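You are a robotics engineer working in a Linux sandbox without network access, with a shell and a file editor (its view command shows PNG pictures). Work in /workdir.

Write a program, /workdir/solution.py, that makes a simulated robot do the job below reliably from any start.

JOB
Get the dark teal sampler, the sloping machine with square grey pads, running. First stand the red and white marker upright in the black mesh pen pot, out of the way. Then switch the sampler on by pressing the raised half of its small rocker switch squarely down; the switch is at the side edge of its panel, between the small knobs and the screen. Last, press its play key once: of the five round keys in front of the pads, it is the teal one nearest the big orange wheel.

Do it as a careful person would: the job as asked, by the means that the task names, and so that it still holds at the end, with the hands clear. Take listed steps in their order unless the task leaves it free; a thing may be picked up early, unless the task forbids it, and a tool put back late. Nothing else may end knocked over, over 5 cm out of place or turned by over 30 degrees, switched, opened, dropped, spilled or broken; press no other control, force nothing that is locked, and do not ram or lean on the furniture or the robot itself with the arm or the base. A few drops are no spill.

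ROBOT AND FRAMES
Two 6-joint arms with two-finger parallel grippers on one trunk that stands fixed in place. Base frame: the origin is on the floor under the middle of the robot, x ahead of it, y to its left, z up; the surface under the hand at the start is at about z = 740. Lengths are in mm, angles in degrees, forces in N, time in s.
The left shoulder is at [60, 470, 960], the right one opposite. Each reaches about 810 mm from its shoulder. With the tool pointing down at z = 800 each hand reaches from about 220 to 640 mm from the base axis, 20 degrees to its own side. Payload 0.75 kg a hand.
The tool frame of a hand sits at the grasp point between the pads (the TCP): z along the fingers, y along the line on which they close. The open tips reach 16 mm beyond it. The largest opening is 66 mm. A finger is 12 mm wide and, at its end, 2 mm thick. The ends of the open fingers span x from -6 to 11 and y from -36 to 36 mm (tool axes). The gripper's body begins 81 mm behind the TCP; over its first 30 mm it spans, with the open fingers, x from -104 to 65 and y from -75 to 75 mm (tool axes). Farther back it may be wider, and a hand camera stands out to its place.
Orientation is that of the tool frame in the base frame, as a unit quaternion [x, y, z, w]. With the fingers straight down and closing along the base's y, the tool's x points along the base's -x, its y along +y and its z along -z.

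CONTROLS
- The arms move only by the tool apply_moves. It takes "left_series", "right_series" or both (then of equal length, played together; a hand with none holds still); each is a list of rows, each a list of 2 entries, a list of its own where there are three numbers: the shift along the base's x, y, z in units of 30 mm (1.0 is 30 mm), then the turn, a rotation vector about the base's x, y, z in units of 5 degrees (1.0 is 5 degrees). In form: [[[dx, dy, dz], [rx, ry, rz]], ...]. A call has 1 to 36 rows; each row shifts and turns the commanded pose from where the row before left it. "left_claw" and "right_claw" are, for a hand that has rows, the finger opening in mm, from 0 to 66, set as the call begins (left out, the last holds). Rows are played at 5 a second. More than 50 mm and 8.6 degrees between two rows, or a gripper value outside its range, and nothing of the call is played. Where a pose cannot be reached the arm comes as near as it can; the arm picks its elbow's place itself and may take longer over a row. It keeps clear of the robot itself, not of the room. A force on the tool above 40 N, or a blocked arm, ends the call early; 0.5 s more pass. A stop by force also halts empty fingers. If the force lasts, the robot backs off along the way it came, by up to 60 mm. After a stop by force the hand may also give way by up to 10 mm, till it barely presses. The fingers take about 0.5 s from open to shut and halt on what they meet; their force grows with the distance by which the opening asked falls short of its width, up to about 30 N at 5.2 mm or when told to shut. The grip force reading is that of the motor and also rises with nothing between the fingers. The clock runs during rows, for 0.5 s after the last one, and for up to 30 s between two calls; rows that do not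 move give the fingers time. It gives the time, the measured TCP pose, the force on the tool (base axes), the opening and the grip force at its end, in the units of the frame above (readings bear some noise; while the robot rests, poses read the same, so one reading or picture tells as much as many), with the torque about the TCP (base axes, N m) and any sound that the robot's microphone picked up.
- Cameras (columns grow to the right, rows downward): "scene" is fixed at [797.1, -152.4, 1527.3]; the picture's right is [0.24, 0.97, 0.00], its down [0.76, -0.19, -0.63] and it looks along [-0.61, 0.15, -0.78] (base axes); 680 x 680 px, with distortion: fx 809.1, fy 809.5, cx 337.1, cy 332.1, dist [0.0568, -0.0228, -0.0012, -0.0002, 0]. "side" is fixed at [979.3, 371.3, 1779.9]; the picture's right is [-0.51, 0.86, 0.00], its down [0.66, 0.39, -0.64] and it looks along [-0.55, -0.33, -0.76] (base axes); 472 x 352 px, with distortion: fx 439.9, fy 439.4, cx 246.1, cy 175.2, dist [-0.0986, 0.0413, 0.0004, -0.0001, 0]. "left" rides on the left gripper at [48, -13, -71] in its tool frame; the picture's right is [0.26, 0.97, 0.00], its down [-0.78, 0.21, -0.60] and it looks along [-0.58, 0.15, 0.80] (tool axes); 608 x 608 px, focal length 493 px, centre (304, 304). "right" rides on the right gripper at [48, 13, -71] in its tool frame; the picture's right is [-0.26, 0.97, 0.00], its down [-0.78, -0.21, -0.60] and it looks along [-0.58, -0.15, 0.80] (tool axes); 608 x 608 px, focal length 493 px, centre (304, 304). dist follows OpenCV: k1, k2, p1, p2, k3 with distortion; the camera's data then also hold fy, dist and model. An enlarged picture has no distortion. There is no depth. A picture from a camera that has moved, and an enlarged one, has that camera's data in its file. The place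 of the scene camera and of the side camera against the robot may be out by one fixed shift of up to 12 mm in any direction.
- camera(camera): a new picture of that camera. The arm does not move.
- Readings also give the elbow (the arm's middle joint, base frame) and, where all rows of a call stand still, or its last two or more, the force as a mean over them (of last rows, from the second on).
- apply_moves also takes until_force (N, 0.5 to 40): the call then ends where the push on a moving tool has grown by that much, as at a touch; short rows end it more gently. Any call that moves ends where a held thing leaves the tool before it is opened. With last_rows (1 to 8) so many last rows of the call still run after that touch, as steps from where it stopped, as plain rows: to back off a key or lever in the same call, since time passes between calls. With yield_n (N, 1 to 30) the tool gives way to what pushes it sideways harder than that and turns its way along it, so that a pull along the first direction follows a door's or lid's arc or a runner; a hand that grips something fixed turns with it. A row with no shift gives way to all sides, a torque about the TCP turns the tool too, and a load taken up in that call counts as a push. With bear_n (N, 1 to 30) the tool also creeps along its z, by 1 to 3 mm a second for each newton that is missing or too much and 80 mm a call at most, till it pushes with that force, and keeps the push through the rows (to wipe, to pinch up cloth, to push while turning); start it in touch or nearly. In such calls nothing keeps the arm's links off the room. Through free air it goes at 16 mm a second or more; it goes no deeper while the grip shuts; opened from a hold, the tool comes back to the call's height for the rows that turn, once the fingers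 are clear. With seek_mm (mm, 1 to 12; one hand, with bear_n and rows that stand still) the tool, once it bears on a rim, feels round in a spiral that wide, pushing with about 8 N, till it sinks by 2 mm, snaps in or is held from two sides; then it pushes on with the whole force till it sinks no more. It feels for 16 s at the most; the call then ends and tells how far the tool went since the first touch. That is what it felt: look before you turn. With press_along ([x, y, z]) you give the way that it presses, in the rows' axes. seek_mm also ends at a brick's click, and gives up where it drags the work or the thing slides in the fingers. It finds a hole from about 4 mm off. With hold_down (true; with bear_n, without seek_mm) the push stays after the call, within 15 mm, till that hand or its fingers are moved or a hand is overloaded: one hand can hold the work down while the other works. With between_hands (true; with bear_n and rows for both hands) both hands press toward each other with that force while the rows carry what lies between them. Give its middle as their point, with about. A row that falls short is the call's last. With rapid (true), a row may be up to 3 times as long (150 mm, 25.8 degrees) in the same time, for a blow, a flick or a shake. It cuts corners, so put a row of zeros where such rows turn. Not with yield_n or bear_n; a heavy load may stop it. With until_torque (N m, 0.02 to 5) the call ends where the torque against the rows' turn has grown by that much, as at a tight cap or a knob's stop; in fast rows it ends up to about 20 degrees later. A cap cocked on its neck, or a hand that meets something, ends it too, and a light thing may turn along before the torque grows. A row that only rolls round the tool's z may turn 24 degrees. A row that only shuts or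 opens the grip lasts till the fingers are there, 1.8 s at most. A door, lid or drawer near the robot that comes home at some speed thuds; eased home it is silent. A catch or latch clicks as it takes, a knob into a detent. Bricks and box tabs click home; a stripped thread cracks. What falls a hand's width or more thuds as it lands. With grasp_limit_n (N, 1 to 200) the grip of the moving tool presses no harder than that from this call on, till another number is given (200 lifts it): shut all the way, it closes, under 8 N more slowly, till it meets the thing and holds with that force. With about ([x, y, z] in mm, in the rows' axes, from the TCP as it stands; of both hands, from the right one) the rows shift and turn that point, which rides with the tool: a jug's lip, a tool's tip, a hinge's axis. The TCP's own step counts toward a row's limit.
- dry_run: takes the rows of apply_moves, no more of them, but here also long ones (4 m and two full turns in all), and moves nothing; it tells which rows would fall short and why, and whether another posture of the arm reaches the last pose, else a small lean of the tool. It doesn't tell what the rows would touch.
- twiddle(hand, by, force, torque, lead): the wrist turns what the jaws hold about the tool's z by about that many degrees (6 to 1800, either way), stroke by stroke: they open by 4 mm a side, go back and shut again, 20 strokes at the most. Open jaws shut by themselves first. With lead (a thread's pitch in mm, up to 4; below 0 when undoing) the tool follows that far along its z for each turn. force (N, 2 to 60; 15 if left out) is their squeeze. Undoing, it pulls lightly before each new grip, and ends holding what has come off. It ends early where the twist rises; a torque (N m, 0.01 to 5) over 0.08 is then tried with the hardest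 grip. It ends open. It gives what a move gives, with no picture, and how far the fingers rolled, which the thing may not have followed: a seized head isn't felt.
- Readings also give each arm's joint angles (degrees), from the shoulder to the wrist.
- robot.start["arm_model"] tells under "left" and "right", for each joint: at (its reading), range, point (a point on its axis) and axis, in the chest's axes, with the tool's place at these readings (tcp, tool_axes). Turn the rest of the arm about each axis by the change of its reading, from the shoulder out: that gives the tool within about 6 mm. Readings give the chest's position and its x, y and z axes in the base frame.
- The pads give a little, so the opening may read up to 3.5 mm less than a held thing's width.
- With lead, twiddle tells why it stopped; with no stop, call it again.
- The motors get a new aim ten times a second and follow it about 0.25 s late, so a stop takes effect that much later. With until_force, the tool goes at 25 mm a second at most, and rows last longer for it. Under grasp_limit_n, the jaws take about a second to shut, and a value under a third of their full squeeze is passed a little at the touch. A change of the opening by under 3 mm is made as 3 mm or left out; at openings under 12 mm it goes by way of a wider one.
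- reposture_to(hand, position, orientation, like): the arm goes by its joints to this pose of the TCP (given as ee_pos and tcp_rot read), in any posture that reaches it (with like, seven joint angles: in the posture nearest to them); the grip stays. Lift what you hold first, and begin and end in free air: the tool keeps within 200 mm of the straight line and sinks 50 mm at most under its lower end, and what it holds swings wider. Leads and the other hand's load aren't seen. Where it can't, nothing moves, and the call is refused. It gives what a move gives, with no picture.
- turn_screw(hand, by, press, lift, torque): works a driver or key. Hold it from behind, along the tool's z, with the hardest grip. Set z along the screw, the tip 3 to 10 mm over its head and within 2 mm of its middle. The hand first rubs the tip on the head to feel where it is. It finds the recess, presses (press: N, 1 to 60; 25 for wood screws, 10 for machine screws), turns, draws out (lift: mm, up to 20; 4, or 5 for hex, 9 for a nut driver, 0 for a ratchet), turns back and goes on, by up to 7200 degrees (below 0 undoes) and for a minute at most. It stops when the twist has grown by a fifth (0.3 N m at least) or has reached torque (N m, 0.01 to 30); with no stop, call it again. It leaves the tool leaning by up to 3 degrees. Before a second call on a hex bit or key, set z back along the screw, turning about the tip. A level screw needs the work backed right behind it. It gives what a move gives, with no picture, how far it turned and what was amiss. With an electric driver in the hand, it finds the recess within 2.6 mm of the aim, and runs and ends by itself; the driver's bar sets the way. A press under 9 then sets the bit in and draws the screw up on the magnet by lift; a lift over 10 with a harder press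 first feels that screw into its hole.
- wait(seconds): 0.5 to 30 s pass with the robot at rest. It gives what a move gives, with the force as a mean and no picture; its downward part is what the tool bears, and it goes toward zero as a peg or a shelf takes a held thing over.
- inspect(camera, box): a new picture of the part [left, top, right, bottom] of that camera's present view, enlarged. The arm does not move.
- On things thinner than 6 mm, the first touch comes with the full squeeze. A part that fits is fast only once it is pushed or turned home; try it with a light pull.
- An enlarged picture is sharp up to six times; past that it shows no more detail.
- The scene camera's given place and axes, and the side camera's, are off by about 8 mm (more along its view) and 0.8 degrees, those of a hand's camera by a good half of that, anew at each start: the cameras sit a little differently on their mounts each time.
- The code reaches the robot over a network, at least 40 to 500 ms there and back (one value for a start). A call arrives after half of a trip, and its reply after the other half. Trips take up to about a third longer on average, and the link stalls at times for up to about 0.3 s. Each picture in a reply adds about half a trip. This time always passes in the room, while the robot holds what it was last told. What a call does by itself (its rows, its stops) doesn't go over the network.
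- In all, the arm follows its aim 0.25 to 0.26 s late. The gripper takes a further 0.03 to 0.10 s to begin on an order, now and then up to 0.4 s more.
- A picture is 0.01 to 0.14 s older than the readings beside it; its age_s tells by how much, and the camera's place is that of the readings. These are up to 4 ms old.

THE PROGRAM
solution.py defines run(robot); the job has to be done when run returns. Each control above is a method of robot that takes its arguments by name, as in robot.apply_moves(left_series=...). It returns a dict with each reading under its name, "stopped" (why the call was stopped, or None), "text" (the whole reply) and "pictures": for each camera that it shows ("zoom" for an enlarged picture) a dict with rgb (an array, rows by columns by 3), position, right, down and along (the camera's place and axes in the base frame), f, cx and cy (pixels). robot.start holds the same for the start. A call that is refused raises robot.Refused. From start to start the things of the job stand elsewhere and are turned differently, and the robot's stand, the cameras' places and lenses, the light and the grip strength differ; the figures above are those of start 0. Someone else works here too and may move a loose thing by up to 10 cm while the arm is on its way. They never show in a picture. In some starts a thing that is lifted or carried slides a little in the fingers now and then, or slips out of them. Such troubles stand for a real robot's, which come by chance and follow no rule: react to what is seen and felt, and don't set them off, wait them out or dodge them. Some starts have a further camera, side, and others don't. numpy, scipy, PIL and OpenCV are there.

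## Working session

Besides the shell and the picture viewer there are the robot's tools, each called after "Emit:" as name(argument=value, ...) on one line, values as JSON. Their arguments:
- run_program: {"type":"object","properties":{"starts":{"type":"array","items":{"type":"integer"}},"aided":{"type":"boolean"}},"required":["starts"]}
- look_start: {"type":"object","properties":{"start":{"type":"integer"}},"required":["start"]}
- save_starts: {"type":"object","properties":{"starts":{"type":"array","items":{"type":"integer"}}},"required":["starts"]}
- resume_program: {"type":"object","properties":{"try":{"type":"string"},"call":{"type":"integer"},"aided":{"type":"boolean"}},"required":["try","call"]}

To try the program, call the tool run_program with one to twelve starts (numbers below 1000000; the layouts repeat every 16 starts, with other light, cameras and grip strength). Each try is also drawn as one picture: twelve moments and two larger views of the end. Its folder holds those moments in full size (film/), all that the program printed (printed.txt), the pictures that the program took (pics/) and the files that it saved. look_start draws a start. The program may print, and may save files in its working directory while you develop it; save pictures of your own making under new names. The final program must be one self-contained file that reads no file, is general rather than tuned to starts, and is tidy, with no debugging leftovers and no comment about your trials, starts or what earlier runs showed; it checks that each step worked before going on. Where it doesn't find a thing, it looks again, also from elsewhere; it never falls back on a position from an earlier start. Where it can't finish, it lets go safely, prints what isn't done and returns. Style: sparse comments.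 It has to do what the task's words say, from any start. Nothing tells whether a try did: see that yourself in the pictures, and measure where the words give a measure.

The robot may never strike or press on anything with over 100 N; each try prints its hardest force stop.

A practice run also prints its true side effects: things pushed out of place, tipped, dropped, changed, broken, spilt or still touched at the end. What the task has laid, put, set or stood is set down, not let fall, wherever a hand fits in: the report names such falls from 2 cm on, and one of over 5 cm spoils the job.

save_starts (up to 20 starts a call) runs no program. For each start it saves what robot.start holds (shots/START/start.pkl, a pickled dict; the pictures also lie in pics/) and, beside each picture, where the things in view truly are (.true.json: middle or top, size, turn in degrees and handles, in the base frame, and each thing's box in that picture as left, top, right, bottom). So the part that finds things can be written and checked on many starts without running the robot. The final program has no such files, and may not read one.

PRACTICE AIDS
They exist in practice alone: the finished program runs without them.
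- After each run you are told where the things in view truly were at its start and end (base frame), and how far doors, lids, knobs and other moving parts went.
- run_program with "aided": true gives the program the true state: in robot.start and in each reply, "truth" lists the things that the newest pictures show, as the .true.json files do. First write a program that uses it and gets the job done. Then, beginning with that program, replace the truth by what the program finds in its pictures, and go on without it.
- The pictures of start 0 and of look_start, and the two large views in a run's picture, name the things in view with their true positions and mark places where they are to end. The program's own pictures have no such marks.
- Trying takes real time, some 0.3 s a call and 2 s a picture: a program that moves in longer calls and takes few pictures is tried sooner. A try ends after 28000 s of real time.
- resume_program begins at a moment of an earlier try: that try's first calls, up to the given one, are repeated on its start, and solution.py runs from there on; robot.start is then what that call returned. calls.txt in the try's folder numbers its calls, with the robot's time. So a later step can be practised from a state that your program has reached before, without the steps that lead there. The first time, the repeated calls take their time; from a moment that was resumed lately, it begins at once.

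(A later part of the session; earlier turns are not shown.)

```bash
cd /workdir; ls; wc -l src/*.py; cat build.sh; cat src/10_base.py
```

```text
build.sh
dev
pics
runs
shots
solution.py
src
start0
view
  163 src/10_base.py
  128 src/20_panel.py
  137 src/30_things.py
  348 src/40_arm.py
  108 src/45_plans.py
  352 src/50_job.py
 1236 total
#!/bin/bash
# usage: build.sh [extra dev files]
cd /workdir; cat src/*.py "$@" > solution.py; python3 -m py_compile solution.py && rm -rf __pycache__; wc -l solution.py
"""Stand the marker in the pen pot, switch the sampler on and press its play key.

Lengths are in mm and angles in radians. Each arm calibrates its joints and its camera on
the sampler's panel and on its own fingertips, and then works from what that camera sees.
"""
from itertools import chain, product

import cv2
import numpy as np
from scipy.optimize import least_squares, minimize
from scipy.spatial import cKDTree
from scipy.spatial.transform import Rotation

DEG = np.pi / 180
UP = np.array([0.0, 0.0, 1.0])
TABLE_GUESS = 740.0

MARKER_LENGTH, MARKER_RADIUS = 135.0, 9.0
# Red tail, white barrel and red cap, each as places along the marker with their radii
MARKER_PARTS = [((-67.5, 8.2), (-59.5, 8.2)), ((-59.5, 8.2), (21.5, 8.2)), ((21.5, 8.5), (62, 8.9), (67.5, 7))]
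POT_RADIUS, POT_HEIGHT, POT_FLOOR = 40.0, 98.0, 4.0
GLASS_RADIUS, GLASS_HEIGHT = 45.0, 120.0

# Panel frame: origin on the panel under the switch, x to the screen, z out of the panel.
PANEL_SLOPE, PANEL_HEIGHT = 5.75 * DEG, 78.0
ROCKER = np.array([6.0, 0.0, 8.0])
PLAY_KEY = np.array([-140.0, -170.0, 5.4])
SCREEN = np.array([(x, y, 0.95 * (x - 33)) for x in range(48, 74, 4) for y in range(-240, -59, 10)])
SCREEN_SIGHT = np.array([0.0, -150.0, 15.0])
# Ways to press, as cost, forward tilt and sideways lean. A key bounces least under a fingertip's corner.
ROCKER_STYLES = [(tilt, tilt, 0) for tilt in range(0, 46, 3)]
KEY_STYLES = [(0, 15, 25), (2, -15, 25), (6, 25, 20), (12, 35, 15)]
# Keys, pads, knobs and wheel: x, y, half width, corner radius, foot z, top z
CONTROLS = np.array(
    [(x, y, r, r, 0.4, 3.3) for x, r in ((-141, 5.8), (-115, 5.6)) for y in (-59, -81, -103, -125)]
    + [(5, y, 5.6, 5.6, 0.5, 3.4) for y in (-72, -98, -124)]
    + [(-140, -170 - 40 * i, 8.75, 8.75, 0.3, 5.35) for i in range(5)]
    + [(x, -170 - 40 * i, 16.45, 8.7, 0.3, 6.0) for x in (0, -45, -90) for i in range(5)]
    + [(x, y, 6.65, 6.65, 20.8, 20.8) for x, y in ((-60, 0), (-60, -37), (-10, -37))]
    + [(-123, -17, 15.55, 15.55, 16.9, 16.9)], float)
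CONTROL_CENTRES = np.c_[CONTROLS[:, :2], CONTROLS[:, 4:6].mean(1)]
PADS = CONTROL_CENTRES[CONTROLS[:, 2] > CONTROLS[:, 3]]
LANDMARKS = CONTROLS[:, 1] > -150  # the pads repeat, so only these tell one row from the next
PANEL_MIDDLE = np.array([-80.0, -110.0, 0.0])
# Solids as lowest corner, highest corner and rise along x: the body, its knobs and sliders,
# the screen, the hull of the side cheek, and all that stands behind.
SAMPLER_SOLIDS = [((-198, -380, -99), (110, 35, 6), 0), ((-150, -135, 0), (-48, 12, 22), 0),
                  ((-50, -135, 0), (2, -25, 22), 0), ((30, -380, -99), (110, 35, -22), 0.95),
                  ((-195, 19, -99), (110, 35, 39), 0.18), ((105, -999, -99), (999, 120, 330), 0)]

# The robot: the edge of its stand (base frame) and its hand (tool frame; finger y from the pad).
STAND_FRONT, STAND_TOP = 180.0, 833.0
HAND_BOXES = [[(-20, -75, -100), (20, 75, -76)], [(-38, -22, -135), (20, 22, -100)],
              [(-112, -25, -140), (-62, 25, -92)], [(40, -28, -92), (68, 28, -65)],
              [(-32, -32, -235), (32, 32, -135)]]
HAND = np.array([p for low, high in HAND_BOXES
                 for p in product(*(np.linspace(a, b, 2 + (b - a) // 30) for a, b in zip(low, high)))])
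FINGER_SECTIONS = np.array([[(x, y, z) for x in (back, front) for y in (0, thick)] for z, back, front, thick in
                            ((15.4, -1.5, 8.1, 2.2), (-4, -9, 13.7, 10.8), (-50, -27, 27, 22))])
CARRIAGE = np.array([(x, y, z) for x, z in ((-45, -72), (20, -65)) for y in (0, 22)])
FINGER_TIP = FINGER_SECTIONS[0]
FINGER_SHANK = np.linspace(FINGER_SECTIONS[1], FINGER_SECTIONS[2], 8).reshape(-1, 3)
FINGER_HULL = np.r_[FINGER_TIP, FINGER_SHANK, CARRIAGE]
FINGER_EDGES = np.array([[(8.15, 2.65, 15.35), (12.15, 10.77, -4)], [(8.15, 0, 15.35), (-1.45, -0.1, 15.3)],
                         [(-1.45, -0.1, 15.3), (-12.35, 2.96, -14)]])
WIDE, AJAR = 66.0, 42.0
NO_POINTS = np.zeros((0, 3))


class Unfinished(Exception):
    """A step that cannot be completed."""


class Lost(Exception):
    """The marker is not where it was: moved on the desk, or slipped from the fingers."""


def unit(v):
    v = np.asarray(v, float)
    return v / np.linalg.norm(v, axis=-1, keepdims=True)


def rot(vector):
    return cv2.Rodrigues(np.asarray(vector, float))[0]


def rotvec(matrix):
    return Rotation.from_matrix(matrix).as_rotvec()


def heading(angle):
    return np.stack([np.cos(angle), np.sin(angle), np.zeros_like(angle, dtype=float)], -1)


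def frame(z, x):
    """Axes with the given z, and x as near to the given one as it can be."""
    z = unit(z)
    x = unit(x - z * (x @ z))
    return np.c_[x, np.cross(z, x), z]


def panel_axes(yaw):
    return rot(yaw * UP) @ rot([0, -PANEL_SLOPE, 0])


def sample(image, uv):
    """Bilinear values of an image at pixel places of any shape; NaN outside it."""
    flat = np.nan_to_num(uv.reshape(-1, 2), nan=-9).clip(-9, 9999).astype(np.float32)
    rows = np.resize(flat, (len(flat) // 1024 + 1, 1024, 2))
    values = cv2.remap(image, rows, None, cv2.INTER_LINEAR, borderValue=(np.nan,) * 4)
    return values.reshape(-1, *image.shape[2:])[:len(flat)].reshape(uv.shape[:-1] + image.shape[2:])


class View:
    """A picture with its camera's place and lens."""

    def __init__(self, picture):
        self.rgb = np.asarray(picture["rgb"])[..., :3].astype(np.float32)
        self.position = np.array(picture["position"], float)
        self.axes = Rotation.from_matrix(np.c_[picture["right"], picture["down"], picture["along"]]).as_matrix()
        self.f = picture["f"]
        self.lens = np.array([[self.f, 0, picture["cx"]], [0, picture.get("fy", self.f), picture["cy"]], [0, 0, 1]])
        self.dist = np.array(picture.get("dist", np.zeros(5)), float)
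        self.colour = cv2.GaussianBlur(self.rgb, (0, 0), 1.0)
        self.tone = np.log(self.colour @ np.float32([0.25, 0.5, 0.25]) + 8)
        self.hidden = np.zeros(self.tone.shape, np.uint8)

    def pixels(self, local):
        with np.errstate(all="ignore"):
            n = local[..., :2] / local[..., 2:]
            r2 = (n ** 2).sum(-1, keepdims=True)
            n = np.where((local[..., 2:] > 1) & (r2 < 1.5), n * (1 + self.dist[0] * r2 + self.dist[1] * r2 ** 2), np.nan)
        return n * np.diag(self.lens)[:2] + self.lens[:2, 2]

    def project(self, points):
        return self.pixels((points - self.position) @ self.axes)

    def at(self, image, points):
        return sample(image, self.project(points))

    def fill(self, image, points, value):
        """Paint the outline of a convex solid into an image."""
        uv = self.project(points)
        uv = uv[np.isfinite(uv[:, 0])].clip(-3000, 3000)
        if len(uv):
            cv2.fillConvexPoly(image, cv2.convexHull((16 * uv).astype(np.int32)), value, shift=4)

    def hide(self, solids):
        for points in solids:
            self.fill(self.hidden, points, 1)
        self.hidden = cv2.dilate(self.hidden, np.ones((15, 15), np.uint8))

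    def rays(self, uv):
        n = cv2.undistortPoints(np.array(uv, float).reshape(-1, 1, 2), self.lens, self.dist)[:, 0]
        return unit(np.c_[n, np.ones(len(n))] @ self.axes.T)

    def red(self):
        r, g, b = self.colour.transpose(2, 0, 1) + 4
        return ((r > 1.6 * g) & (r > 1.6 * b) & (g - b < 0.31 * (r - b)) & (r > 24)).astype(np.float32)

    def yellow(self):
        r, g, b = self.colour.transpose(2, 0, 1) + 4
        return ((g > 1.7 * b) & (r < 1.4 * g) & (r > 0.9 * g) & (g > 50)).astype(np.float32)
```

```bash
cd /workdir; cat src/40_arm.py src/45_plans.py
```

```text
# ---------------------------------------------------------------- desk and arms

class Desk:
    """What is known of the sampler and of the tall things near it."""

    def __init__(self):
        self.table = TABLE_GUESS
        self.origin = self.axes = self.yaw = self.pot = None
        self.glasses = []

    def set_sampler(self, origin, yaw):
        self.origin, self.yaw, self.axes = origin, yaw, panel_axes(yaw)
        self.table = origin[2] - PANEL_HEIGHT

    def on_panel(self, points):
        return self.origin + points @ self.axes.T

    def room(self, points):
        """The least gap between these points and anything solid."""
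        height = points[:, 2] - self.table
        gaps = [height, np.maximum(points[:, 0] - STAND_FRONT, points[:, 2] - STAND_TOP)]
        cylinders = [(glass, GLASS_RADIUS + 15, GLASS_HEIGHT) for glass in self.glasses]
        if self.pot is not None:
            cylinders.append((self.pot, POT_RADIUS, POT_HEIGHT))
        for foot, radius, top in cylinders:
            gaps.append(np.maximum(np.linalg.norm((points - foot)[:, :2], axis=1) - radius, height - top))
        if self.origin is not None:
            local = (points - self.origin) @ self.axes
            for low, high, rise in SAMPLER_SOLIDS:
                sheared = local - rise * local[:, :1] * UP
                gaps.append(np.maximum(low - local, sheared - high).max(1))
        return np.min(gaps)


def both_fingers(points, opening):
    points = points + [0, opening / 2, 0]
    return np.r_[points, points * [1, -1, 1]]


def between(start, end, step):
    """Evenly spaced points after start and up to end, no coordinate changing by more than step."""
    return np.linspace(start, end, 1 + max(1, int(np.ceil(np.max(np.abs(end - start) / step)))))[1:]


class Arm:
    """One arm and its camera. Postures are true joint angles: the readings plus their offsets."""

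    LEVERS = np.array([600, 600, 450, 200, 250, 150])
    ERROR_SPREAD = np.r_[[2.5 * DEG] * 6, [0.7 * DEG] * 3, [5.0] * 3]

    def __init__(self, robot, side, desk):
        self.robot, self.side, self.desk = robot, side, desk
        start = robot.start
        model, view = start["arm_model"][side], View(start["pictures"][side])
        chest, trunk = np.array(start["chest position"]), np.transpose(start["chest axes"])
        self.jointed = [low < high for low, high in model["range"]]
        self.zero, self.limits = (np.array(model[key])[self.jointed] * DEG for key in ("at", "range"))
        self.spins = unit(np.array(model["axis"])[self.jointed] @ trunk.T)
        self.pivots = np.array(model["point"])[self.jointed] @ trunk.T + chest
        self.shoulder = self.pivots[1]
        position = chest + trunk @ model["tcp"]
        axes = Rotation.from_matrix(trunk @ np.transpose(model["tool_axes"])).as_matrix()
        self.tool = position, axes
        self.mount = (view.position - position) @ axes, axes.T @ view.axes
        self.errors = np.zeros(12)  # joint offsets, then the turn and shift of the camera
        self.sightings, self.finger_marks = [], None
        self.read, self.aim, self.anchored = self.zero, self.zero, False
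        self.claw, self.opening, self.load = WIDE, start[side + "_opening"], NO_POINTS
        self.clicks = 0
        # Per joint, the aim leads the reading by a sag and by friction in the sense of its last move.
        self.lag = np.array([(0, 0.17), (-1.7, 1.3), (-0.3, 0.4), (0, 0.15), (0, 0.17), (0, 0.18)]) * DEG
        self.doubt = np.array([np.diag([0.5, 0.25]) ** 2 * band ** 2 for band in self.lag[:, 1]])
        self.sense = np.zeros(6)

    @property
    def posture(self):
        return self.read + self.errors[:6]

    def chain(self, q):
        """Position and axes of the tool, and each joint's point and axis."""
        turn, shift, pivots, spins = np.eye(3), np.zeros(3), [], []
        for pivot, spin, angle in zip(self.pivots, self.spins, q - self.zero):
            pivots.append(turn @ pivot + shift)
            spins.append(turn @ spin)
            turn = turn @ rot(spin * angle)
            shift = pivots[-1] - turn @ pivot
        return turn @ self.tool[0] + shift, turn @ self.tool[1], np.array(pivots), np.array(spins)

    def pose(self, q=None):
        return self.chain(self.posture if q is None else q)[:2]

    def invert(self, position, axes, q):
        for _ in range(40):
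            at, turned, pivots, spins = self.chain(q)
            miss = np.r_[position - at, 200 * rotvec(axes @ turned.T)]
            if miss @ miss < 1e-4:
                return q
            slope = np.c_[np.cross(spins, at - pivots), 200 * spins]
            step = np.linalg.solve(slope @ slope.T + 2 * np.eye(6), slope @ miss)
            q = q + step * min(1, 0.4 / np.abs(step).max())
        return None

    def solve(self, position, axes):
        """The elbow-up posture for a pose, if it keeps off the joints' limits and straight positions."""
        wrist = position + axes @ self.tool[1].T @ (self.pivots[4] - self.tool[0])
        longest = np.linalg.norm(self.pivots[2] - self.shoulder) + np.linalg.norm(self.pivots[4] - self.pivots[2])
        q = self.invert(position, axes, self.zero) if np.linalg.norm(wrist - self.shoulder) < longest else None
        if q is None:
            return None
        if np.sin(q[4]) < 0:
            q = q * [1, 1, 1, 1, -1, 1] + [0, 0, 0, np.pi, 0, np.pi]
        q = (q + np.pi) % (2 * np.pi) - np.pi
        low, high = self.limits.T + [[5 * DEG], [-5 * DEG]] + self.errors[:6]
        return q if (q > low).all() and (q < high).all() and q[2] > 32 * DEG and q[4] > 14 * DEG else None

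    def clearance(self, q, opening, extra=NO_POINTS):
        """The hand's least gap to the desk and to its own arm; the fingertips count only as extra points."""
        position, axes, pivots, _ = self.chain(q)
        local = np.r_[HAND, both_fingers(FINGER_SHANK, opening), extra]
        points = position + local @ axes.T
        column = np.linalg.norm((points - self.shoulder)[:, :2], axis=1).min() - 130
        front, back = points[local[:, 2] > -134] - pivots[4], unit(pivots[2] - pivots[4])
        forearm = front - np.maximum(front @ back, 0)[:, None] * back
        return min(self.desk.room(points), column, 3 * (np.linalg.norm(forearm, axis=1).min() - 35))

    def gap(self, q):
        """The clearance with the fingertips and with what they hold."""
        return self.clearance(q, self.claw, np.r_[both_fingers(FINGER_TIP, self.claw), self.load])

    def route(self, start, goal):
        """Gap and postures of a way between two postures, lifted at the shoulder as far as needed."""
        enough = min(30, self.gap(start) - 3, self.gap(goal) - 3)
        best = -np.inf, None
        for lift in np.outer([0, 4, 8, 14, 22, 32], [0, -DEG, 0, 0, 0, 0]):
            corners = [start, start + lift, goal + lift, goal] if lift.any() else [start, goal]
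            path = np.concatenate([between(a, b, np.minimum(26 / self.LEVERS, 5.5 * DEG))
                                   for a, b in zip(corners, corners[1:])])
            gap = min(map(self.gap, path))
            best = max(best, (gap, path), key=lambda way: way[0])
            if gap >= enough:
                break
        return best

    def take(self, reply):
        """Keep the readings of a reply, and tell why the call was stopped, if it was."""
        rough = np.array(reply[self.side + "_joint angles"])[self.jointed] * DEG
        axes = Rotation.from_quat(reply[self.side + "_tcp_rot"]).as_matrix()
        fine = self.invert(np.array(reply[self.side + "_ee_pos"]), axes, rough)
        self.read = rough if fine is None else fine
        self.opening = reply[self.side + "_opening"]
        self.clicks += sum(line.count("click") for line in reply["text"].splitlines() if line.startswith("heard"))
        return reply["stopped"]

    def play(self, rows, **options):
        return self.take(self.robot.apply_moves(**{self.side + "_series": rows, self.side + "_claw": self.claw}, **options))

    def grip(self, opening):
        self.claw = float(opening)
        self.play([[[0, 0, 0], [0, 0, 0]]] * 4)

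    def release(self):
        self.load = NO_POINTS
        self.grip(AJAR)

    def check_hold(self):
        if len(self.load) and self.opening < 11:
            self.load = NO_POINTS
            raise Lost

    def anchor(self):
        """Rows only shift the commanded pose, so in free air set it to a known one."""
        aim, like = self.read + self.lags(self.read, 0), np.zeros(len(self.jointed))
        like[self.jointed] = self.read / DEG
        position, axes = self.pose(aim)
        try:
            stopped = self.take(self.robot.reposture_to(hand=self.side, position=position.tolist(), like=like.tolist(),
                                                        orientation=Rotation.from_matrix(axes).as_quat().tolist()))
        except self.robot.Refused:
            return
        self.aim, self.sense, self.anchored = aim, np.zeros(6), not stopped

    def lag_weights(self, q, sense):
        """The shoulder's sag and friction grow with the reach."""
        load = np.ones(6)
        load[1] = np.linalg.norm((self.chain(q)[2][4] - self.shoulder)[:2]) / 600
        return np.c_[load, load * sense]

    def lags(self, q, sense):
        return (self.lag * self.lag_weights(q, sense)).sum(1)

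    def learn_lag(self, moved):
        for j, weights in enumerate(self.lag_weights(self.read, self.sense)):
            size = self.lag[j, 1]
            self.doubt[j] += np.diag([0.3, 0.1]) ** 2 * size ** 2 * min(0.15 + moved / 150, 1.5)
            if abs(self.sense[j]) == 1:
                spread = self.doubt[j] @ weights
                gain = spread / (weights @ spread + (0.05 * size + 0.12 * DEG) ** 2)
                self.lag[j] += gain * (self.aim[j] - self.read[j] - weights @ self.lag[j])
                self.lag[j, 1] = max(self.lag[j, 1], 0.08 * DEG)
                self.doubt[j] -= np.outer(gain, spread)

    def follow(self, path, free=True, **options):
        """Play a list of postures and tell why it was stopped, if it was. Free moves refine the lag."""
        aims, before, last = [self.aim], self.read, self.posture
        for q in path:
            self.sense, last = np.clip(self.sense + (q - last) / (0.15 * DEG), -1, 1), q
            aim = q - self.errors[:6] + self.lags(q, self.sense)
            (p, a), (p_next, a_next) = self.pose(aims[-1]), self.pose(aim)
            parts = max(np.linalg.norm(p_next - p) / 42, np.linalg.norm(rotvec(a_next @ a.T)) / (7.5 * DEG))
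            aims += list(np.linspace(aims[-1], aim, 2 + int(parts))[1:])
        aims.append(aims[-1])
        poses = [self.pose(aim) for aim in aims]
        rows = [[((p_next - p) / 30).tolist(), (rotvec(a_next @ a.T) / (5 * DEG)).tolist()]
                for (p, a), (p_next, a_next) in zip(poses, poses[1:])]
        for first in range(0, len(rows), 36):
            stopped = self.play(rows[first:first + 36], **options)
            if stopped:
                # A stop leaves the aim on the path, about as far along as the tool has got.
                played = aims[first:first + 37]
                passed = np.concatenate([np.linspace(a, b, 12) for a, b in zip(played, played[1:])])
                self.aim = passed[np.linalg.norm((passed - self.read) * self.LEVERS, axis=1).argmin()]
                self.anchored = False
                self.check_hold()
                return stopped
        self.aim = aims[-1]
        self.check_hold()
        if free and self.anchored:
            self.learn_lag(np.abs(self.read - before) @ self.LEVERS)
        return None

    def travel(self, goal):
        if goal is None:
            raise Unfinished(f"the {self.side} arm cannot reach so far")
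        for _ in range(4):
            if not self.anchored:
                self.anchor()
            gap, path = self.route(self.posture, goal)
            if gap < min(0, self.gap(self.posture) - 3):
                raise Unfinished(f"the {self.side} arm has no free way")
            stopped = self.follow(path)
            if not stopped:
                return
        raise Unfinished(f"the {self.side} arm is held up: {stopped}")

    def line(self, position, axes, step=15, **options):
        """Move the tool straight to a pose."""
        path, (start, turned) = [self.posture], self.pose()
        turn = rotvec(axes @ turned.T)
        count = 1 + int(max(np.linalg.norm(position - start) / step, np.linalg.norm(turn) / (4 * DEG)))
        for part in np.arange(1, count + 1) / count:
            path.append(self.invert(start + part * (position - start), rot(part * turn) @ turned, path[-1]))
            if path[-1] is None:
                raise Unfinished(f"the {self.side} arm cannot reach so far")
        return self.follow(path[1:], **options)

    def settle(self, position, axes, slack, along=UP):
        """Repeat a straight move till the tool is within the slack across and along a direction."""
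        for _ in range(7):
            self.line(position, axes)
            miss = self.pose()[0] - position
            if np.linalg.norm(np.cross(miss, along)) < slack[0] and abs(miss @ along) < slack[1]:
                return True
        return False

    def park(self):
        place = self.shoulder * [1, 0.95, 1] + [270, 0, 125]
        if np.linalg.norm(self.pose()[0] - place) > 70:
            self.travel(self.solve(place, frame(-UP, self.shoulder - place)))

    def camera(self, read, errors):
        position, axes = self.pose(read + errors[:6])
        return position + axes @ (self.mount[0] + errors[9:]), axes @ rot(errors[6:9]) @ self.mount[1]

    def look(self):
        """A picture from the hand, with the camera's place put right."""
        view = View(self.robot.camera(camera=self.side)["pictures"][self.side])
        axes = view.axes @ self.mount[1].T
        read = self.invert(view.position - axes @ self.mount[0], axes, self.read)
        self.read = self.read if read is None else read
        view.position, view.axes = self.camera(self.read, self.errors)
        position, axes = self.pose()
        view.hide(np.split(position + both_fingers(FINGER_HULL, self.opening) @ axes.T, 2))
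        return view

    def viewpoints(self, target, distance):
        """Postures that show the target between the open fingers, each with its line of sight."""
        out = unit((target - self.shoulder) * [1, 1, 0])
        found = []
        for tilt, swing, roll in product((-25, 0, 20, 40, 58), (-22, 0, 22), range(-160, 161, 40)):
            axes = rot(np.cross(out, UP) * tilt * DEG) @ rot(out * swing * DEG) @ frame(-UP, -out) @ rot(roll * DEG * UP)
            sight = axes @ self.mount[1] @ unit([0, -0.17, 1])
            q = self.solve(target - distance * sight - axes @ self.mount[0], axes) if sight[2] < -0.5 else None
            if q is not None and q[2] > 40 * DEG and self.clearance(q, WIDE, both_fingers(FINGER_TIP, WIDE)) > 45:
                found.append((q, sight))
        return found

    def look_at(self, target, distance, seen_from=()):
        """Look steeply at a target, from a posture unlike those given; None if there is none."""
        def cost(viewpoint):
            q, sight = viewpoint
            novelty = min([np.linalg.norm((q - other) * [1, 1.5, 1, 1.5, 1.5, 0.5]) for other in seen_from] + [1.6])
            return np.arccos(-sight[2]) + 0.15 * np.abs(q - self.posture).max() - novelty

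        viewpoints = self.viewpoints(target, distance) or self.viewpoints(target, distance + 90)
        if not viewpoints:
            return None
        self.claw = WIDE
        self.travel(min(viewpoints, key=cost)[0])
        return self.look()

    def in_camera(self, points, errors):
        """Tool points in the camera's axes."""
        return (points - self.mount[0] - errors[9:]) @ rot(errors[6:9]) @ self.mount[1]

    def mark_fingers(self, view):
        """Keep the outlines of the open fingertips, if they show against a bright ground."""
        part = np.linspace(0.1, 0.9, 9)[:, None]
        way = np.repeat(FINGER_EDGES[:, 1] - FINGER_EDGES[:, 0], 9, 0)
        line = np.repeat(FINGER_EDGES[:, 0], 9, 0) + np.tile(part, (3, 1)) * way
        points, ahead, inside = (both_fingers(p, self.opening) for p in (line, line + 0.01 * way, 0 * line + [2, 4, -4]))
        uv, ahead, inside = (view.pixels(self.in_camera(p, self.errors)) for p in (points, ahead, inside))
        normal = unit(ahead - uv)[:, ::-1] * [1, -1]
        normal *= np.sign(((inside - uv) * normal).sum(1))[:, None]
        shifts = np.array(list(product(range(-90, 91, 2), repeat=2)))
        for finger in np.split(np.arange(len(uv)), 2):
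            outer, inner = (sample(view.tone, uv[finger] + shifts[:, None] + d * normal[finger]) for d in (-4, 4))
            uv[finger] += shifts[np.nan_to_num(outer - inner).clip(-0.2, 0.6).sum(1).argmax()]
        offset, height = edge_steps(view.tone, uv, normal, 7)
        good = height > 0.25
        if good.reshape(6, 9).sum(1).min() >= 5:
            self.finger_marks = points[good], view.rays(uv + offset[:, None] * normal)[good] @ view.axes, normal[good]
        return self.finger_marks is not None

    def misfits(self, errors, origin, yaw):
        """How badly these errors and this sampler pose explain all that the camera has seen."""
        parts = [errors / self.ERROR_SPREAD]
        if self.finger_marks:
            points, rays, normal = self.finger_marks
            local = self.in_camera(points, errors)
            parts.append(250 * ((local / local[:, 2:] - rays / rays[:, 2:])[:, :2] * normal).sum(1))
        for read, turn, shift, middle in self.sightings:
            position, axes = self.camera(read, errors)
            local = turn @ middle + shift
            parts.append((position + axes @ local - origin - panel_axes(yaw) @ middle) / (0.002 * np.linalg.norm(local)))
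            parts.append(rotvec(axes @ turn @ panel_axes(yaw).T) / (0.2 * DEG))
        return np.concatenate(parts)


# ---------------------------------------------------------------- plans

def hand_gap(arm, q):
    position, axes = arm.pose(q)
    return arm.desk.room(position + HAND @ axes.T)


def grasps(ends):
    """Cost, position and axes of grasps, best near the cap's end with the fingers slanting along the marker."""
    tips = both_fingers(FINGER_TIP, 2 * MARKER_RADIUS) - [3, 0, 0]
    found = []
    for top, from_end, slant, lean in product((1, 0), (24, 60), (28, 21, 14, 7, 0), (0, 7, -7, 14, -14, 21, -21)):
        down = unit((ends[1 - top] - ends[top]) * [1, 1, 0])
        axes = rot(down * lean * DEG) @ frame(np.sin(slant * DEG) * down - np.cos(slant * DEG) * UP, -down)
        depth = (MARKER_RADIUS - 1 + (tips @ axes[2]).min()) / axes[2, 2]
        cost = 0.4 * (28 - slant) + 0.06 * lean ** 2 + 15 * (1 - top) + 4 * (from_end - 24)
        found.append((cost, ends[top] + from_end * down - axes @ [3, 0, depth], axes))
    return sorted(found, key=lambda grasp: grasp[0])


def reach_cost(arm, position, axes):
    """How awkward it is to go down to a grasp; infinite where it cannot be done."""
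    postures = [arm.solve(position - back * axes[:, 2], axes) for back in (0, 60)]
    if any(q is None or arm.clearance(q, AJAR) < 3 for q in postures):
        return np.inf
    gap = min(hand_gap(arm, q) for q in postures)
    return 2 * max(22 - gap, 0) + 20 * max(0.6 - postures[0][4], 0) if gap > 6 else np.inf


def stand_plan(arm, held, near=None):
    """Cost, position and axes that put the held marker's foot on the middle of the pot's floor.

    The marker leans away from the hand as far as is needed to keep the hand off the desk.
    """
    top, foot = sorted(held, key=np.linalg.norm)
    down = unit(foot - top)
    lean = np.clip(26 * DEG - np.arctan2(down[2], -down[0]), 0, 15 * DEG)
    best = np.inf, None, None
    for ahead in heading(np.arange(0, 360, 10) * DEG):
        across = np.cross(UP, ahead)
        axes = rot(across * lean) @ frame(-UP, across) @ frame(down, np.array([0.0, -1, 0])).T
        position = arm.desk.pot + POT_FLOOR * UP - axes @ foot
        postures = [arm.solve(position + shift, axes) for shift in (0, 125 * UP, 20 * UP - 60 * axes[:, 2])]
        if any(q is None or arm.clearance(q, AJAR, both_fingers(FINGER_TIP, AJAR)) < 2 for q in postures):
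            continue
        cost = max(30 - min(hand_gap(arm, q) for q in postures), 0)
        cost += sum(3 * abs(q[3]) + 20 * max(0.7 - q[4], 0) + 20 * max(0.9 - q[2], 0) for q in postures[:2])
        cost += 0 if near is None else 20 * np.abs(postures[1] - near).max()
        best = min(best, (cost, position, axes), key=lambda plan: plan[0])
    return best


def pick_plan(arm, ends):
    """Cost, position and axes of the best grasp; one that calls for a second grasp is the last resort."""
    best, standing = (np.inf, None, None), {}
    for cost, position, axes in grasps(ends):
        if cost >= best[0]:
            break
        cost += reach_cost(arm, position, axes)
        if cost < best[0]:
            held = (ends - position) @ axes
            hold = round(abs(held[1, 2] - held[0, 2]) / 5), round(np.abs(held[:, 0]).max() / 30)
            if hold not in standing:
                standing[hold] = min(stand_plan(arm, held)[0], 250)
            best = min(best, (cost + standing[hold], position, axes), key=lambda plan: plan[0])
    return best


def lay_plan(arm, held, near):
    """Cost, position and axes that lay the held marker on the most open spot near a place."""
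    best = np.inf, None, None
    for x, y, ahead in product((0, -45, 45), (0, -60, 60), heading(np.arange(0, 360, 45) * DEG)):
        axes = frame(ahead, -UP) @ frame(held[1] - held[0], UP).T
        position = [near[0] + x, near[1] + y, arm.desk.table + MARKER_RADIUS + 2] - axes @ held.mean(0)
        postures = [arm.solve(position + height * UP, axes) for height in (0, 70)]
        if all(q is not None and arm.clearance(q, AJAR, arm.load) > 6 for q in postures):
            cost = 0.05 * np.hypot(x, y) + 5 * np.abs(postures[1] - arm.posture).max() - hand_gap(arm, postures[0])
            best = min(best, (cost, position, axes), key=lambda plan: plan[0])
    return best


def touching_point(axes, normal, finger):
    """The point of one open finger's tip that meets a surface first."""
    middle = (FINGER_TIP.mean(0) + [0, WIDE / 2, 0]) * [1, finger, 1]
    return middle + np.clip(-normal @ axes / 0.25, -1, 1) * [4.8, 1.1, 0]


def press_plan(arm, point, styles):
    """Cost, tool axes and touching point for a press with one open finger, the other standing clear."""
    normal, target = arm.desk.axes[:, 2], arm.desk.on_panel(point)
    best = np.inf, None, None
    for (cost, tilt, lean), swing, roll, finger in product(styles, (0, 15, -15, 30, -30, 40, -40),
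                                                           (0, 25, -25, 50, -50), (1, -1)):
        cost += 0.03 * (abs(swing) + abs(roll))
        if cost >= best[0]:
            continue
        out = rot(swing * DEG * UP) @ unit((target - arm.shoulder) * [1, 1, 0])
        axes = frame(rot(np.cross(out, UP) * tilt * DEG) @ -normal, -out)
        axes = axes @ rot(roll * DEG * UP) @ rot([finger * lean * DEG, 0, 0])
        tip = touching_point(axes, normal, finger)
        postures = [arm.solve(target + height * normal - axes @ tip, axes) for height in (-3, 50)]
        if all(q is not None for q in postures):
            gap = arm.clearance(postures[0], WIDE, (FINGER_TIP + [0, WIDE / 2, 0]) * [1, -finger, 1])
            if gap > 3:
                best = min(best, (cost + 1.5 * max(10 - gap, 0), axes, tip), key=lambda plan: plan[0])
    return best
```

```bash
cd /workdir; cat src/50_job.py
```

```text
# ---------------------------------------------------------------- the job

class Job:
    def __init__(self, robot):
        self.robot, self.desk = robot, Desk()
        self.arms = [Arm(robot, side, self.desk) for side in ("left", "right")]
        self.fixed = [name for name in robot.start["pictures"] if name not in ("left", "right")]
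        self.first_views = [View(robot.start["pictures"][name]) for name in self.fixed + ["right", "left"]]
        self.marker, self.pot_marks = None, {}

    def fixed_view(self, name):
        return View(self.robot.camera(camera=name)["pictures"][name])

    def overview(self):
        """The fixed cameras' views with both arms out of the way."""
        for arm in self.arms:
            arm.park()
        return [self.fixed_view(name) for name in self.fixed]

    def lookouts(self):
        """Ever more views of the desk: from the fixed cameras, then from each hand high above it."""
        yield from self.overview()
        for arm in self.arms:
            for x, y in ((340, 230), (340, 0), (480, -60), (480, 200), (340, -200), (380, 440)):
                self.make_way(arm)
                view = arm.look_at(np.array([x, y * np.sign(arm.shoulder[1]), self.desk.table]), 400)
                if view:
                    yield view

    def make_way(self, arm):
        for other in self.arms:
            if other is not arm:
                other.park()

    def find_sampler(self):
        for view in chain(self.first_views, self.lookouts()):
            found = find_panel(view, TABLE_GUESS)
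            if found:
                axes, sight = view.axes @ found[0], view.axes @ found[1]
                origin = view.position + sight * (TABLE_GUESS + PANEL_HEIGHT - view.position[2]) / sight[2]
                self.desk.set_sampler(origin, np.arctan2(axes[1, 0], axes[0, 0]))
                return
        raise Unfinished("the sampler was not found")

    def refit(self):
        """Fit the errors of both arms and the sampler's pose to all sightings."""
        arms = [arm for arm in self.arms if arm.sightings]

        def misfits(x):
            parts = [arm.misfits(errors, x[:3], x[3]) for arm, errors in zip(arms, x[4:].reshape(-1, 12))]
            return np.r_[np.concatenate(parts), (x[2] - PANEL_HEIGHT - TABLE_GUESS) / 10]

        guess = np.concatenate([self.desk.origin, [self.desk.yaw]] + [arm.errors for arm in arms])
        scale = np.concatenate([[10, 10, 10, DEG]] + [arm.ERROR_SPREAD for arm in arms])
        x = least_squares(misfits, guess, x_scale=scale, loss="soft_l1", f_scale=2, max_nfev=40).x
        self.desk.set_sampler(x[:3], x[3])
        for arm, errors in zip(arms, x[4:].reshape(-1, 12)):
            arm.errors = errors

    def sight_panel(self, arm, view):
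        """Add a hand's view of the panel to the calibration, if it shows the panel where it can be."""
        found = view and find_panel(view, self.desk.table)
        if found:
            turn, shift, middle = found
            if np.linalg.norm(view.position + view.axes @ (turn @ middle + shift) - self.desk.on_panel(middle)) < 110:
                arm.sightings.append((arm.read, *found))
                self.refit()

    def calibrate(self, arm):
        tried = []
        while len(arm.sightings) < 4:
            if len(tried) > 9:
                raise Unfinished(f"the {arm.side} camera does not get the sampler's panel in view")
            self.sight_panel(arm, arm.look_at(self.desk.on_panel(PANEL_MIDDLE), 290, tried))
            tried.append(arm.posture)
        for x, y in product((330, 390), (0, -120, -240, 120)):
            view = arm.look_at(np.array([x, y, self.desk.table]), 220)
            if view and arm.mark_fingers(view):
                self.refit()
                return
        raise Unfinished(f"the {arm.side} camera does not make out its fingertips")

    def choose(self, cost, what):
        """The arm that does something at the least cost, made ready for it."""
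        def total(arm):
            if arm.finger_marks:
                return cost(arm)
            return cost(arm) + 10 if arm.viewpoints(self.desk.on_panel(PANEL_MIDDLE), 290) else np.inf

        while True:
            least, arm = min(((total(arm), arm) for arm in self.arms), key=lambda pair: pair[0])
            if least == np.inf:
                raise Unfinished(f"neither hand can get at {what}")
            self.make_way(arm)
            if arm.finger_marks:
                return arm
            self.calibrate(arm)

    def nearest(self, *places):
        return self.choose(lambda arm: sum(np.linalg.norm(place - arm.shoulder) for place in places) / 10, "the sampler")

    def seek(self, find, hints, *others):
        """Go to one hinted place after another till a hand's camera finds the thing there."""
        for hint in hints:
            arm, tried = self.nearest(hint, *others), []
            for distance in (270, 370):
                view = arm.look_at(hint, distance, tried)
                found = find(view, hint) if view else None
                if found is not None:
                    return found
                tried.append(arm.posture)
        return None

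    def pot_hints(self, views):
        for view in views:
            place, score = find_pot(view, self.desk.table)
            if score > 0.4:
                yield place

    def marker_hints(self, views):
        for view in views:
            ends = find_marker(view, self.desk.table)
            yield from cap_hints(view, self.desk.table) if ends is None else [ends.mean(0)]

    def mark_pot(self, views):
        """Keep where each fixed camera shows the pot, to tell later whether it has been moved."""
        found = {name: find_pot(view, TABLE_GUESS, self.desk.pot) for name, view in zip(self.fixed, views)}
        self.pot_marks = {name: place for name, (place, score) in found.items() if score > 0.45}

    def pot_shift(self):
        for name, mark in self.pot_marks.items():
            place, score = find_pot(self.fixed_view(name), TABLE_GUESS, mark)
            if score > 0.4:
                return place - mark
        return np.zeros(3)

    def survey(self):
        """Rough places of the sampler, the glass, the pot and the marker."""
        self.find_sampler()
        views = self.overview()
        self.desk.glasses = [glass for view in views for glass in find_glasses(view, self.desk.table)]
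        self.desk.pot = next(self.pot_hints(chain(views, self.first_views, self.lookouts())), None)
        self.marker = next(self.marker_hints(chain(views, self.first_views, self.lookouts())), None)
        if self.desk.pot is None or self.marker is None:
            raise Unfinished("the pot or the marker was not found")
        self.mark_pot(views)

    def locate_pot(self):
        def find(view, hint):
            place, score = find_pot(view, self.desk.table, hint)
            return place if score > 0.5 else None

        hints = (place + POT_HEIGHT / 2 * UP for place in chain([self.desk.pot], self.pot_hints(self.lookouts())))
        pot = self.seek(find, hints, self.marker)
        if pot is None:
            raise Unfinished("the pot was not found")
        self.desk.pot = pot

    def locate_marker(self):
        return self.seek(lambda view, hint: find_marker(view, self.desk.table),
                         chain([self.marker], self.marker_hints(self.lookouts())), self.desk.pot)

    def pick(self, arm, ends):
        """Take the marker, following what the camera sees on the way down."""
        _, position, axes = pick_plan(arm, ends)
        arm.claw = AJAR
        arm.travel(arm.solve(position - 60 * axes[:, 2], axes))

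        def follow_marker(slack):
            nonlocal ends, position
            seen, match = fit_marker(arm.look(), ends, UP)
            if match < 0.7 or np.linalg.norm(seen - ends, axis=1).max() > slack:
                raise Lost
            held_end = np.linalg.norm(ends - position, axis=1).argmin()
            position, ends = position + (seen - ends)[held_end] * [1, 1, 0], seen

        try:
            follow_marker(12)
            arm.settle(position - 22 * axes[:, 2], axes, (2.5, 4), axes[:, 2])
            follow_marker(12)
            arm.line(position, axes, 8, free=False)
            follow_marker(7)
            arm.grip(0)
            if not 12 < arm.opening < 24:
                raise Lost
        except Lost:
            arm.grip(AJAR)
            arm.line(position - 60 * axes[:, 2], axes, free=False)
            raise
        at, turned = arm.pose()
        arm.load = np.linspace(*(ends - at) @ turned, 8)
        arm.line(at + 100 * UP, turned, free=False)

    def measure_hold(self, arm):
        """The ends of the held marker in the tool frame, as the camera shows them now."""
        view, held = arm.look(), arm.load[[0, -1]]
        position, axes = arm.pose()
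        pads, best = np.array([3, 0, 8]), 0.5
        for swing in (0, 20, 45, 70, -20):
            guess = position + (pads + (held - pads) @ rot([0, -swing * DEG, 0])) @ axes.T
            ends, match = fit_marker(view, guess, axes[:, 1])
            if match > best:
                arm.load, best = np.linspace(*(ends - position) @ axes, 8), match
            if best > 0.85:
                break
        return arm.load[[0, -1]]

    def hover(self, arm):
        """Bring the held marker upright over the pot; gives the tool's axes there, or None if it cannot."""
        near, held = None, self.measure_hold(arm)
        for _ in range(5):
            _, position, axes = stand_plan(arm, held, near)
            if position is None:
                return None
            near = arm.solve(position + 125 * UP, axes)
            arm.travel(near)
            moved = np.linalg.norm(self.pot_shift()) > 12
            if moved:
                arm.park()
                self.desk.pot = self.desk.pot + self.pot_shift()
                self.mark_pot(self.overview())
            before, held = held, self.measure_hold(arm)
            if not moved and np.linalg.norm(held - before, axis=1).max() < 9:
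                return axes
        return None

    def stand(self, arm, axes):
        """Lower the held marker onto the pot's floor and let go."""
        for height in (105, 25):
            foot = max(arm.load, key=np.linalg.norm)
            position = self.desk.pot + POT_FLOOR * UP - axes @ foot
            arm.settle(position + height * UP, axes, (5, 6))
        foot = max(self.measure_hold(arm), key=np.linalg.norm)
        position[2] = self.desk.table + POT_FLOOR + 1 - axes[2] @ foot
        arm.line(position, axes, 6, free=False)
        arm.release()
        arm.line(position + 20 * UP - 60 * axes[:, 2], axes, free=False)

    def lay_down(self, arm):
        _, position, axes = lay_plan(arm, self.measure_hold(arm), self.marker)
        if position is None:
            raise Unfinished("there is no room to lay the marker down")
        self.marker = position + axes @ arm.load.mean(0)
        arm.travel(arm.solve(position + 70 * UP, axes))
        arm.settle(position + 20 * UP, axes, (5, 4))
        arm.line(position, axes, 6, free=False)
        arm.release()
        arm.line(position + 70 * UP, axes, free=False)

    def marker_stands(self):
        arm, views, tried = self.nearest(self.desk.pot, self.marker), [], []
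        for _ in range(3):
            view = arm.look_at(self.desk.pot + POT_HEIGHT * UP, 250, tried)
            if view is None:
                break
            pot, score = find_pot(view, self.desk.table, self.desk.pot)
            if score > 0.45:
                self.desk.pot = pot
            if any(stands_in_pot([view, other], self.desk.pot) for other in views):
                return True
            views.append(view)
            tried.append(arm.posture)
        return False

    def stow_marker(self):
        self.locate_pot()
        for _ in range(8):
            ends = self.locate_marker()
            if ends is None:
                if self.marker_stands():
                    return
                raise Unfinished("the marker was not found")
            self.marker = ends.mean(0)
            arm = self.choose(lambda arm: pick_plan(arm, ends)[0], "the marker")
            try:
                self.pick(arm, ends)
            except Lost:
                continue
            try:
                axes = self.hover(arm)
                if axes is None:
                    self.lay_down(arm)
                    continue
                self.stand(arm, axes)
            except Lost:
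                self.marker = arm.pose()[0] * [1, 1, 0] + self.desk.table * UP
            if self.marker_stands():
                return
        raise Unfinished("the marker would not stay in the hand")

    def press(self, what, point, styles, depth):
        """One push along the panel's normal, to that depth under the point; tells the arm that did it."""
        arm = self.choose(lambda arm: 3 * press_plan(arm, point, styles)[0], what)
        _, axes, tip = press_plan(arm, point, styles)
        normal, touch = self.desk.axes[:, 2], self.desk.on_panel(point) - axes @ tip
        arm.claw = WIDE
        arm.travel(arm.solve(touch + 50 * normal, axes))
        arm.clicks = 0
        if all(arm.settle(touch + height * normal, axes, slack, normal) for height, slack in ((20, (2.5, 5)), (7, (1.6, 2.5)))):
            at, turned = arm.pose()
            above = (at - touch) @ normal
            for heights in (between(above, -depth, 2.5), (-2, 2, 6, 10, 14)):
                arm.follow([arm.invert(at + (h - above) * normal, turned, arm.posture) for h in heights], free=False)
        arm.line(touch + 50 * normal, axes, free=False)
        return arm

    def screen_lit(self, arm):
        tried = []
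        for _ in range(2):
            view = arm.look_at(self.desk.on_panel(SCREEN_SIGHT), 330, tried)
            if view and screen_glow(view, self.desk) > 0.3:
                return True
            tried.append(arm.posture)
        return False

    def switch_on(self):
        for depth in (7, 9, 11, 11):
            if self.screen_lit(self.press("the switch", ROCKER, ROCKER_STYLES, depth)):
                return
        raise Unfinished("the screen stays dark")

    def play(self):
        for depth in (5.5, 7.5, 10, 10):
            if self.press("the play key", PLAY_KEY, KEY_STYLES, depth).clicks:
                return
        raise Unfinished("the key does not click")

    def withdraw(self):
        for arm in self.arms:
            try:
                if len(arm.load):
                    self.lay_down(arm)
                arm.park()
            except (Unfinished, Lost, self.robot.Refused) as trouble:
                print(f"The {arm.side} hand is not withdrawn:", trouble)


def run(robot):
    job = Job(robot)
    steps = [("the marker is not in the pot", job.stow_marker), ("the sampler is not switched on", job.switch_on),
             ("the play key is not pressed", job.play)]
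    try:
        job.survey()
        while steps:
            steps[0][1]()
            steps.pop(0)
        print("Done: the marker stands in the pot, the sampler is on and its play key was pressed.")
    except (Unfinished, robot.Refused) as trouble:
        print(f"Stopped, as {trouble}:", ", ".join(text for text, _ in steps))
    job.withdraw()
```

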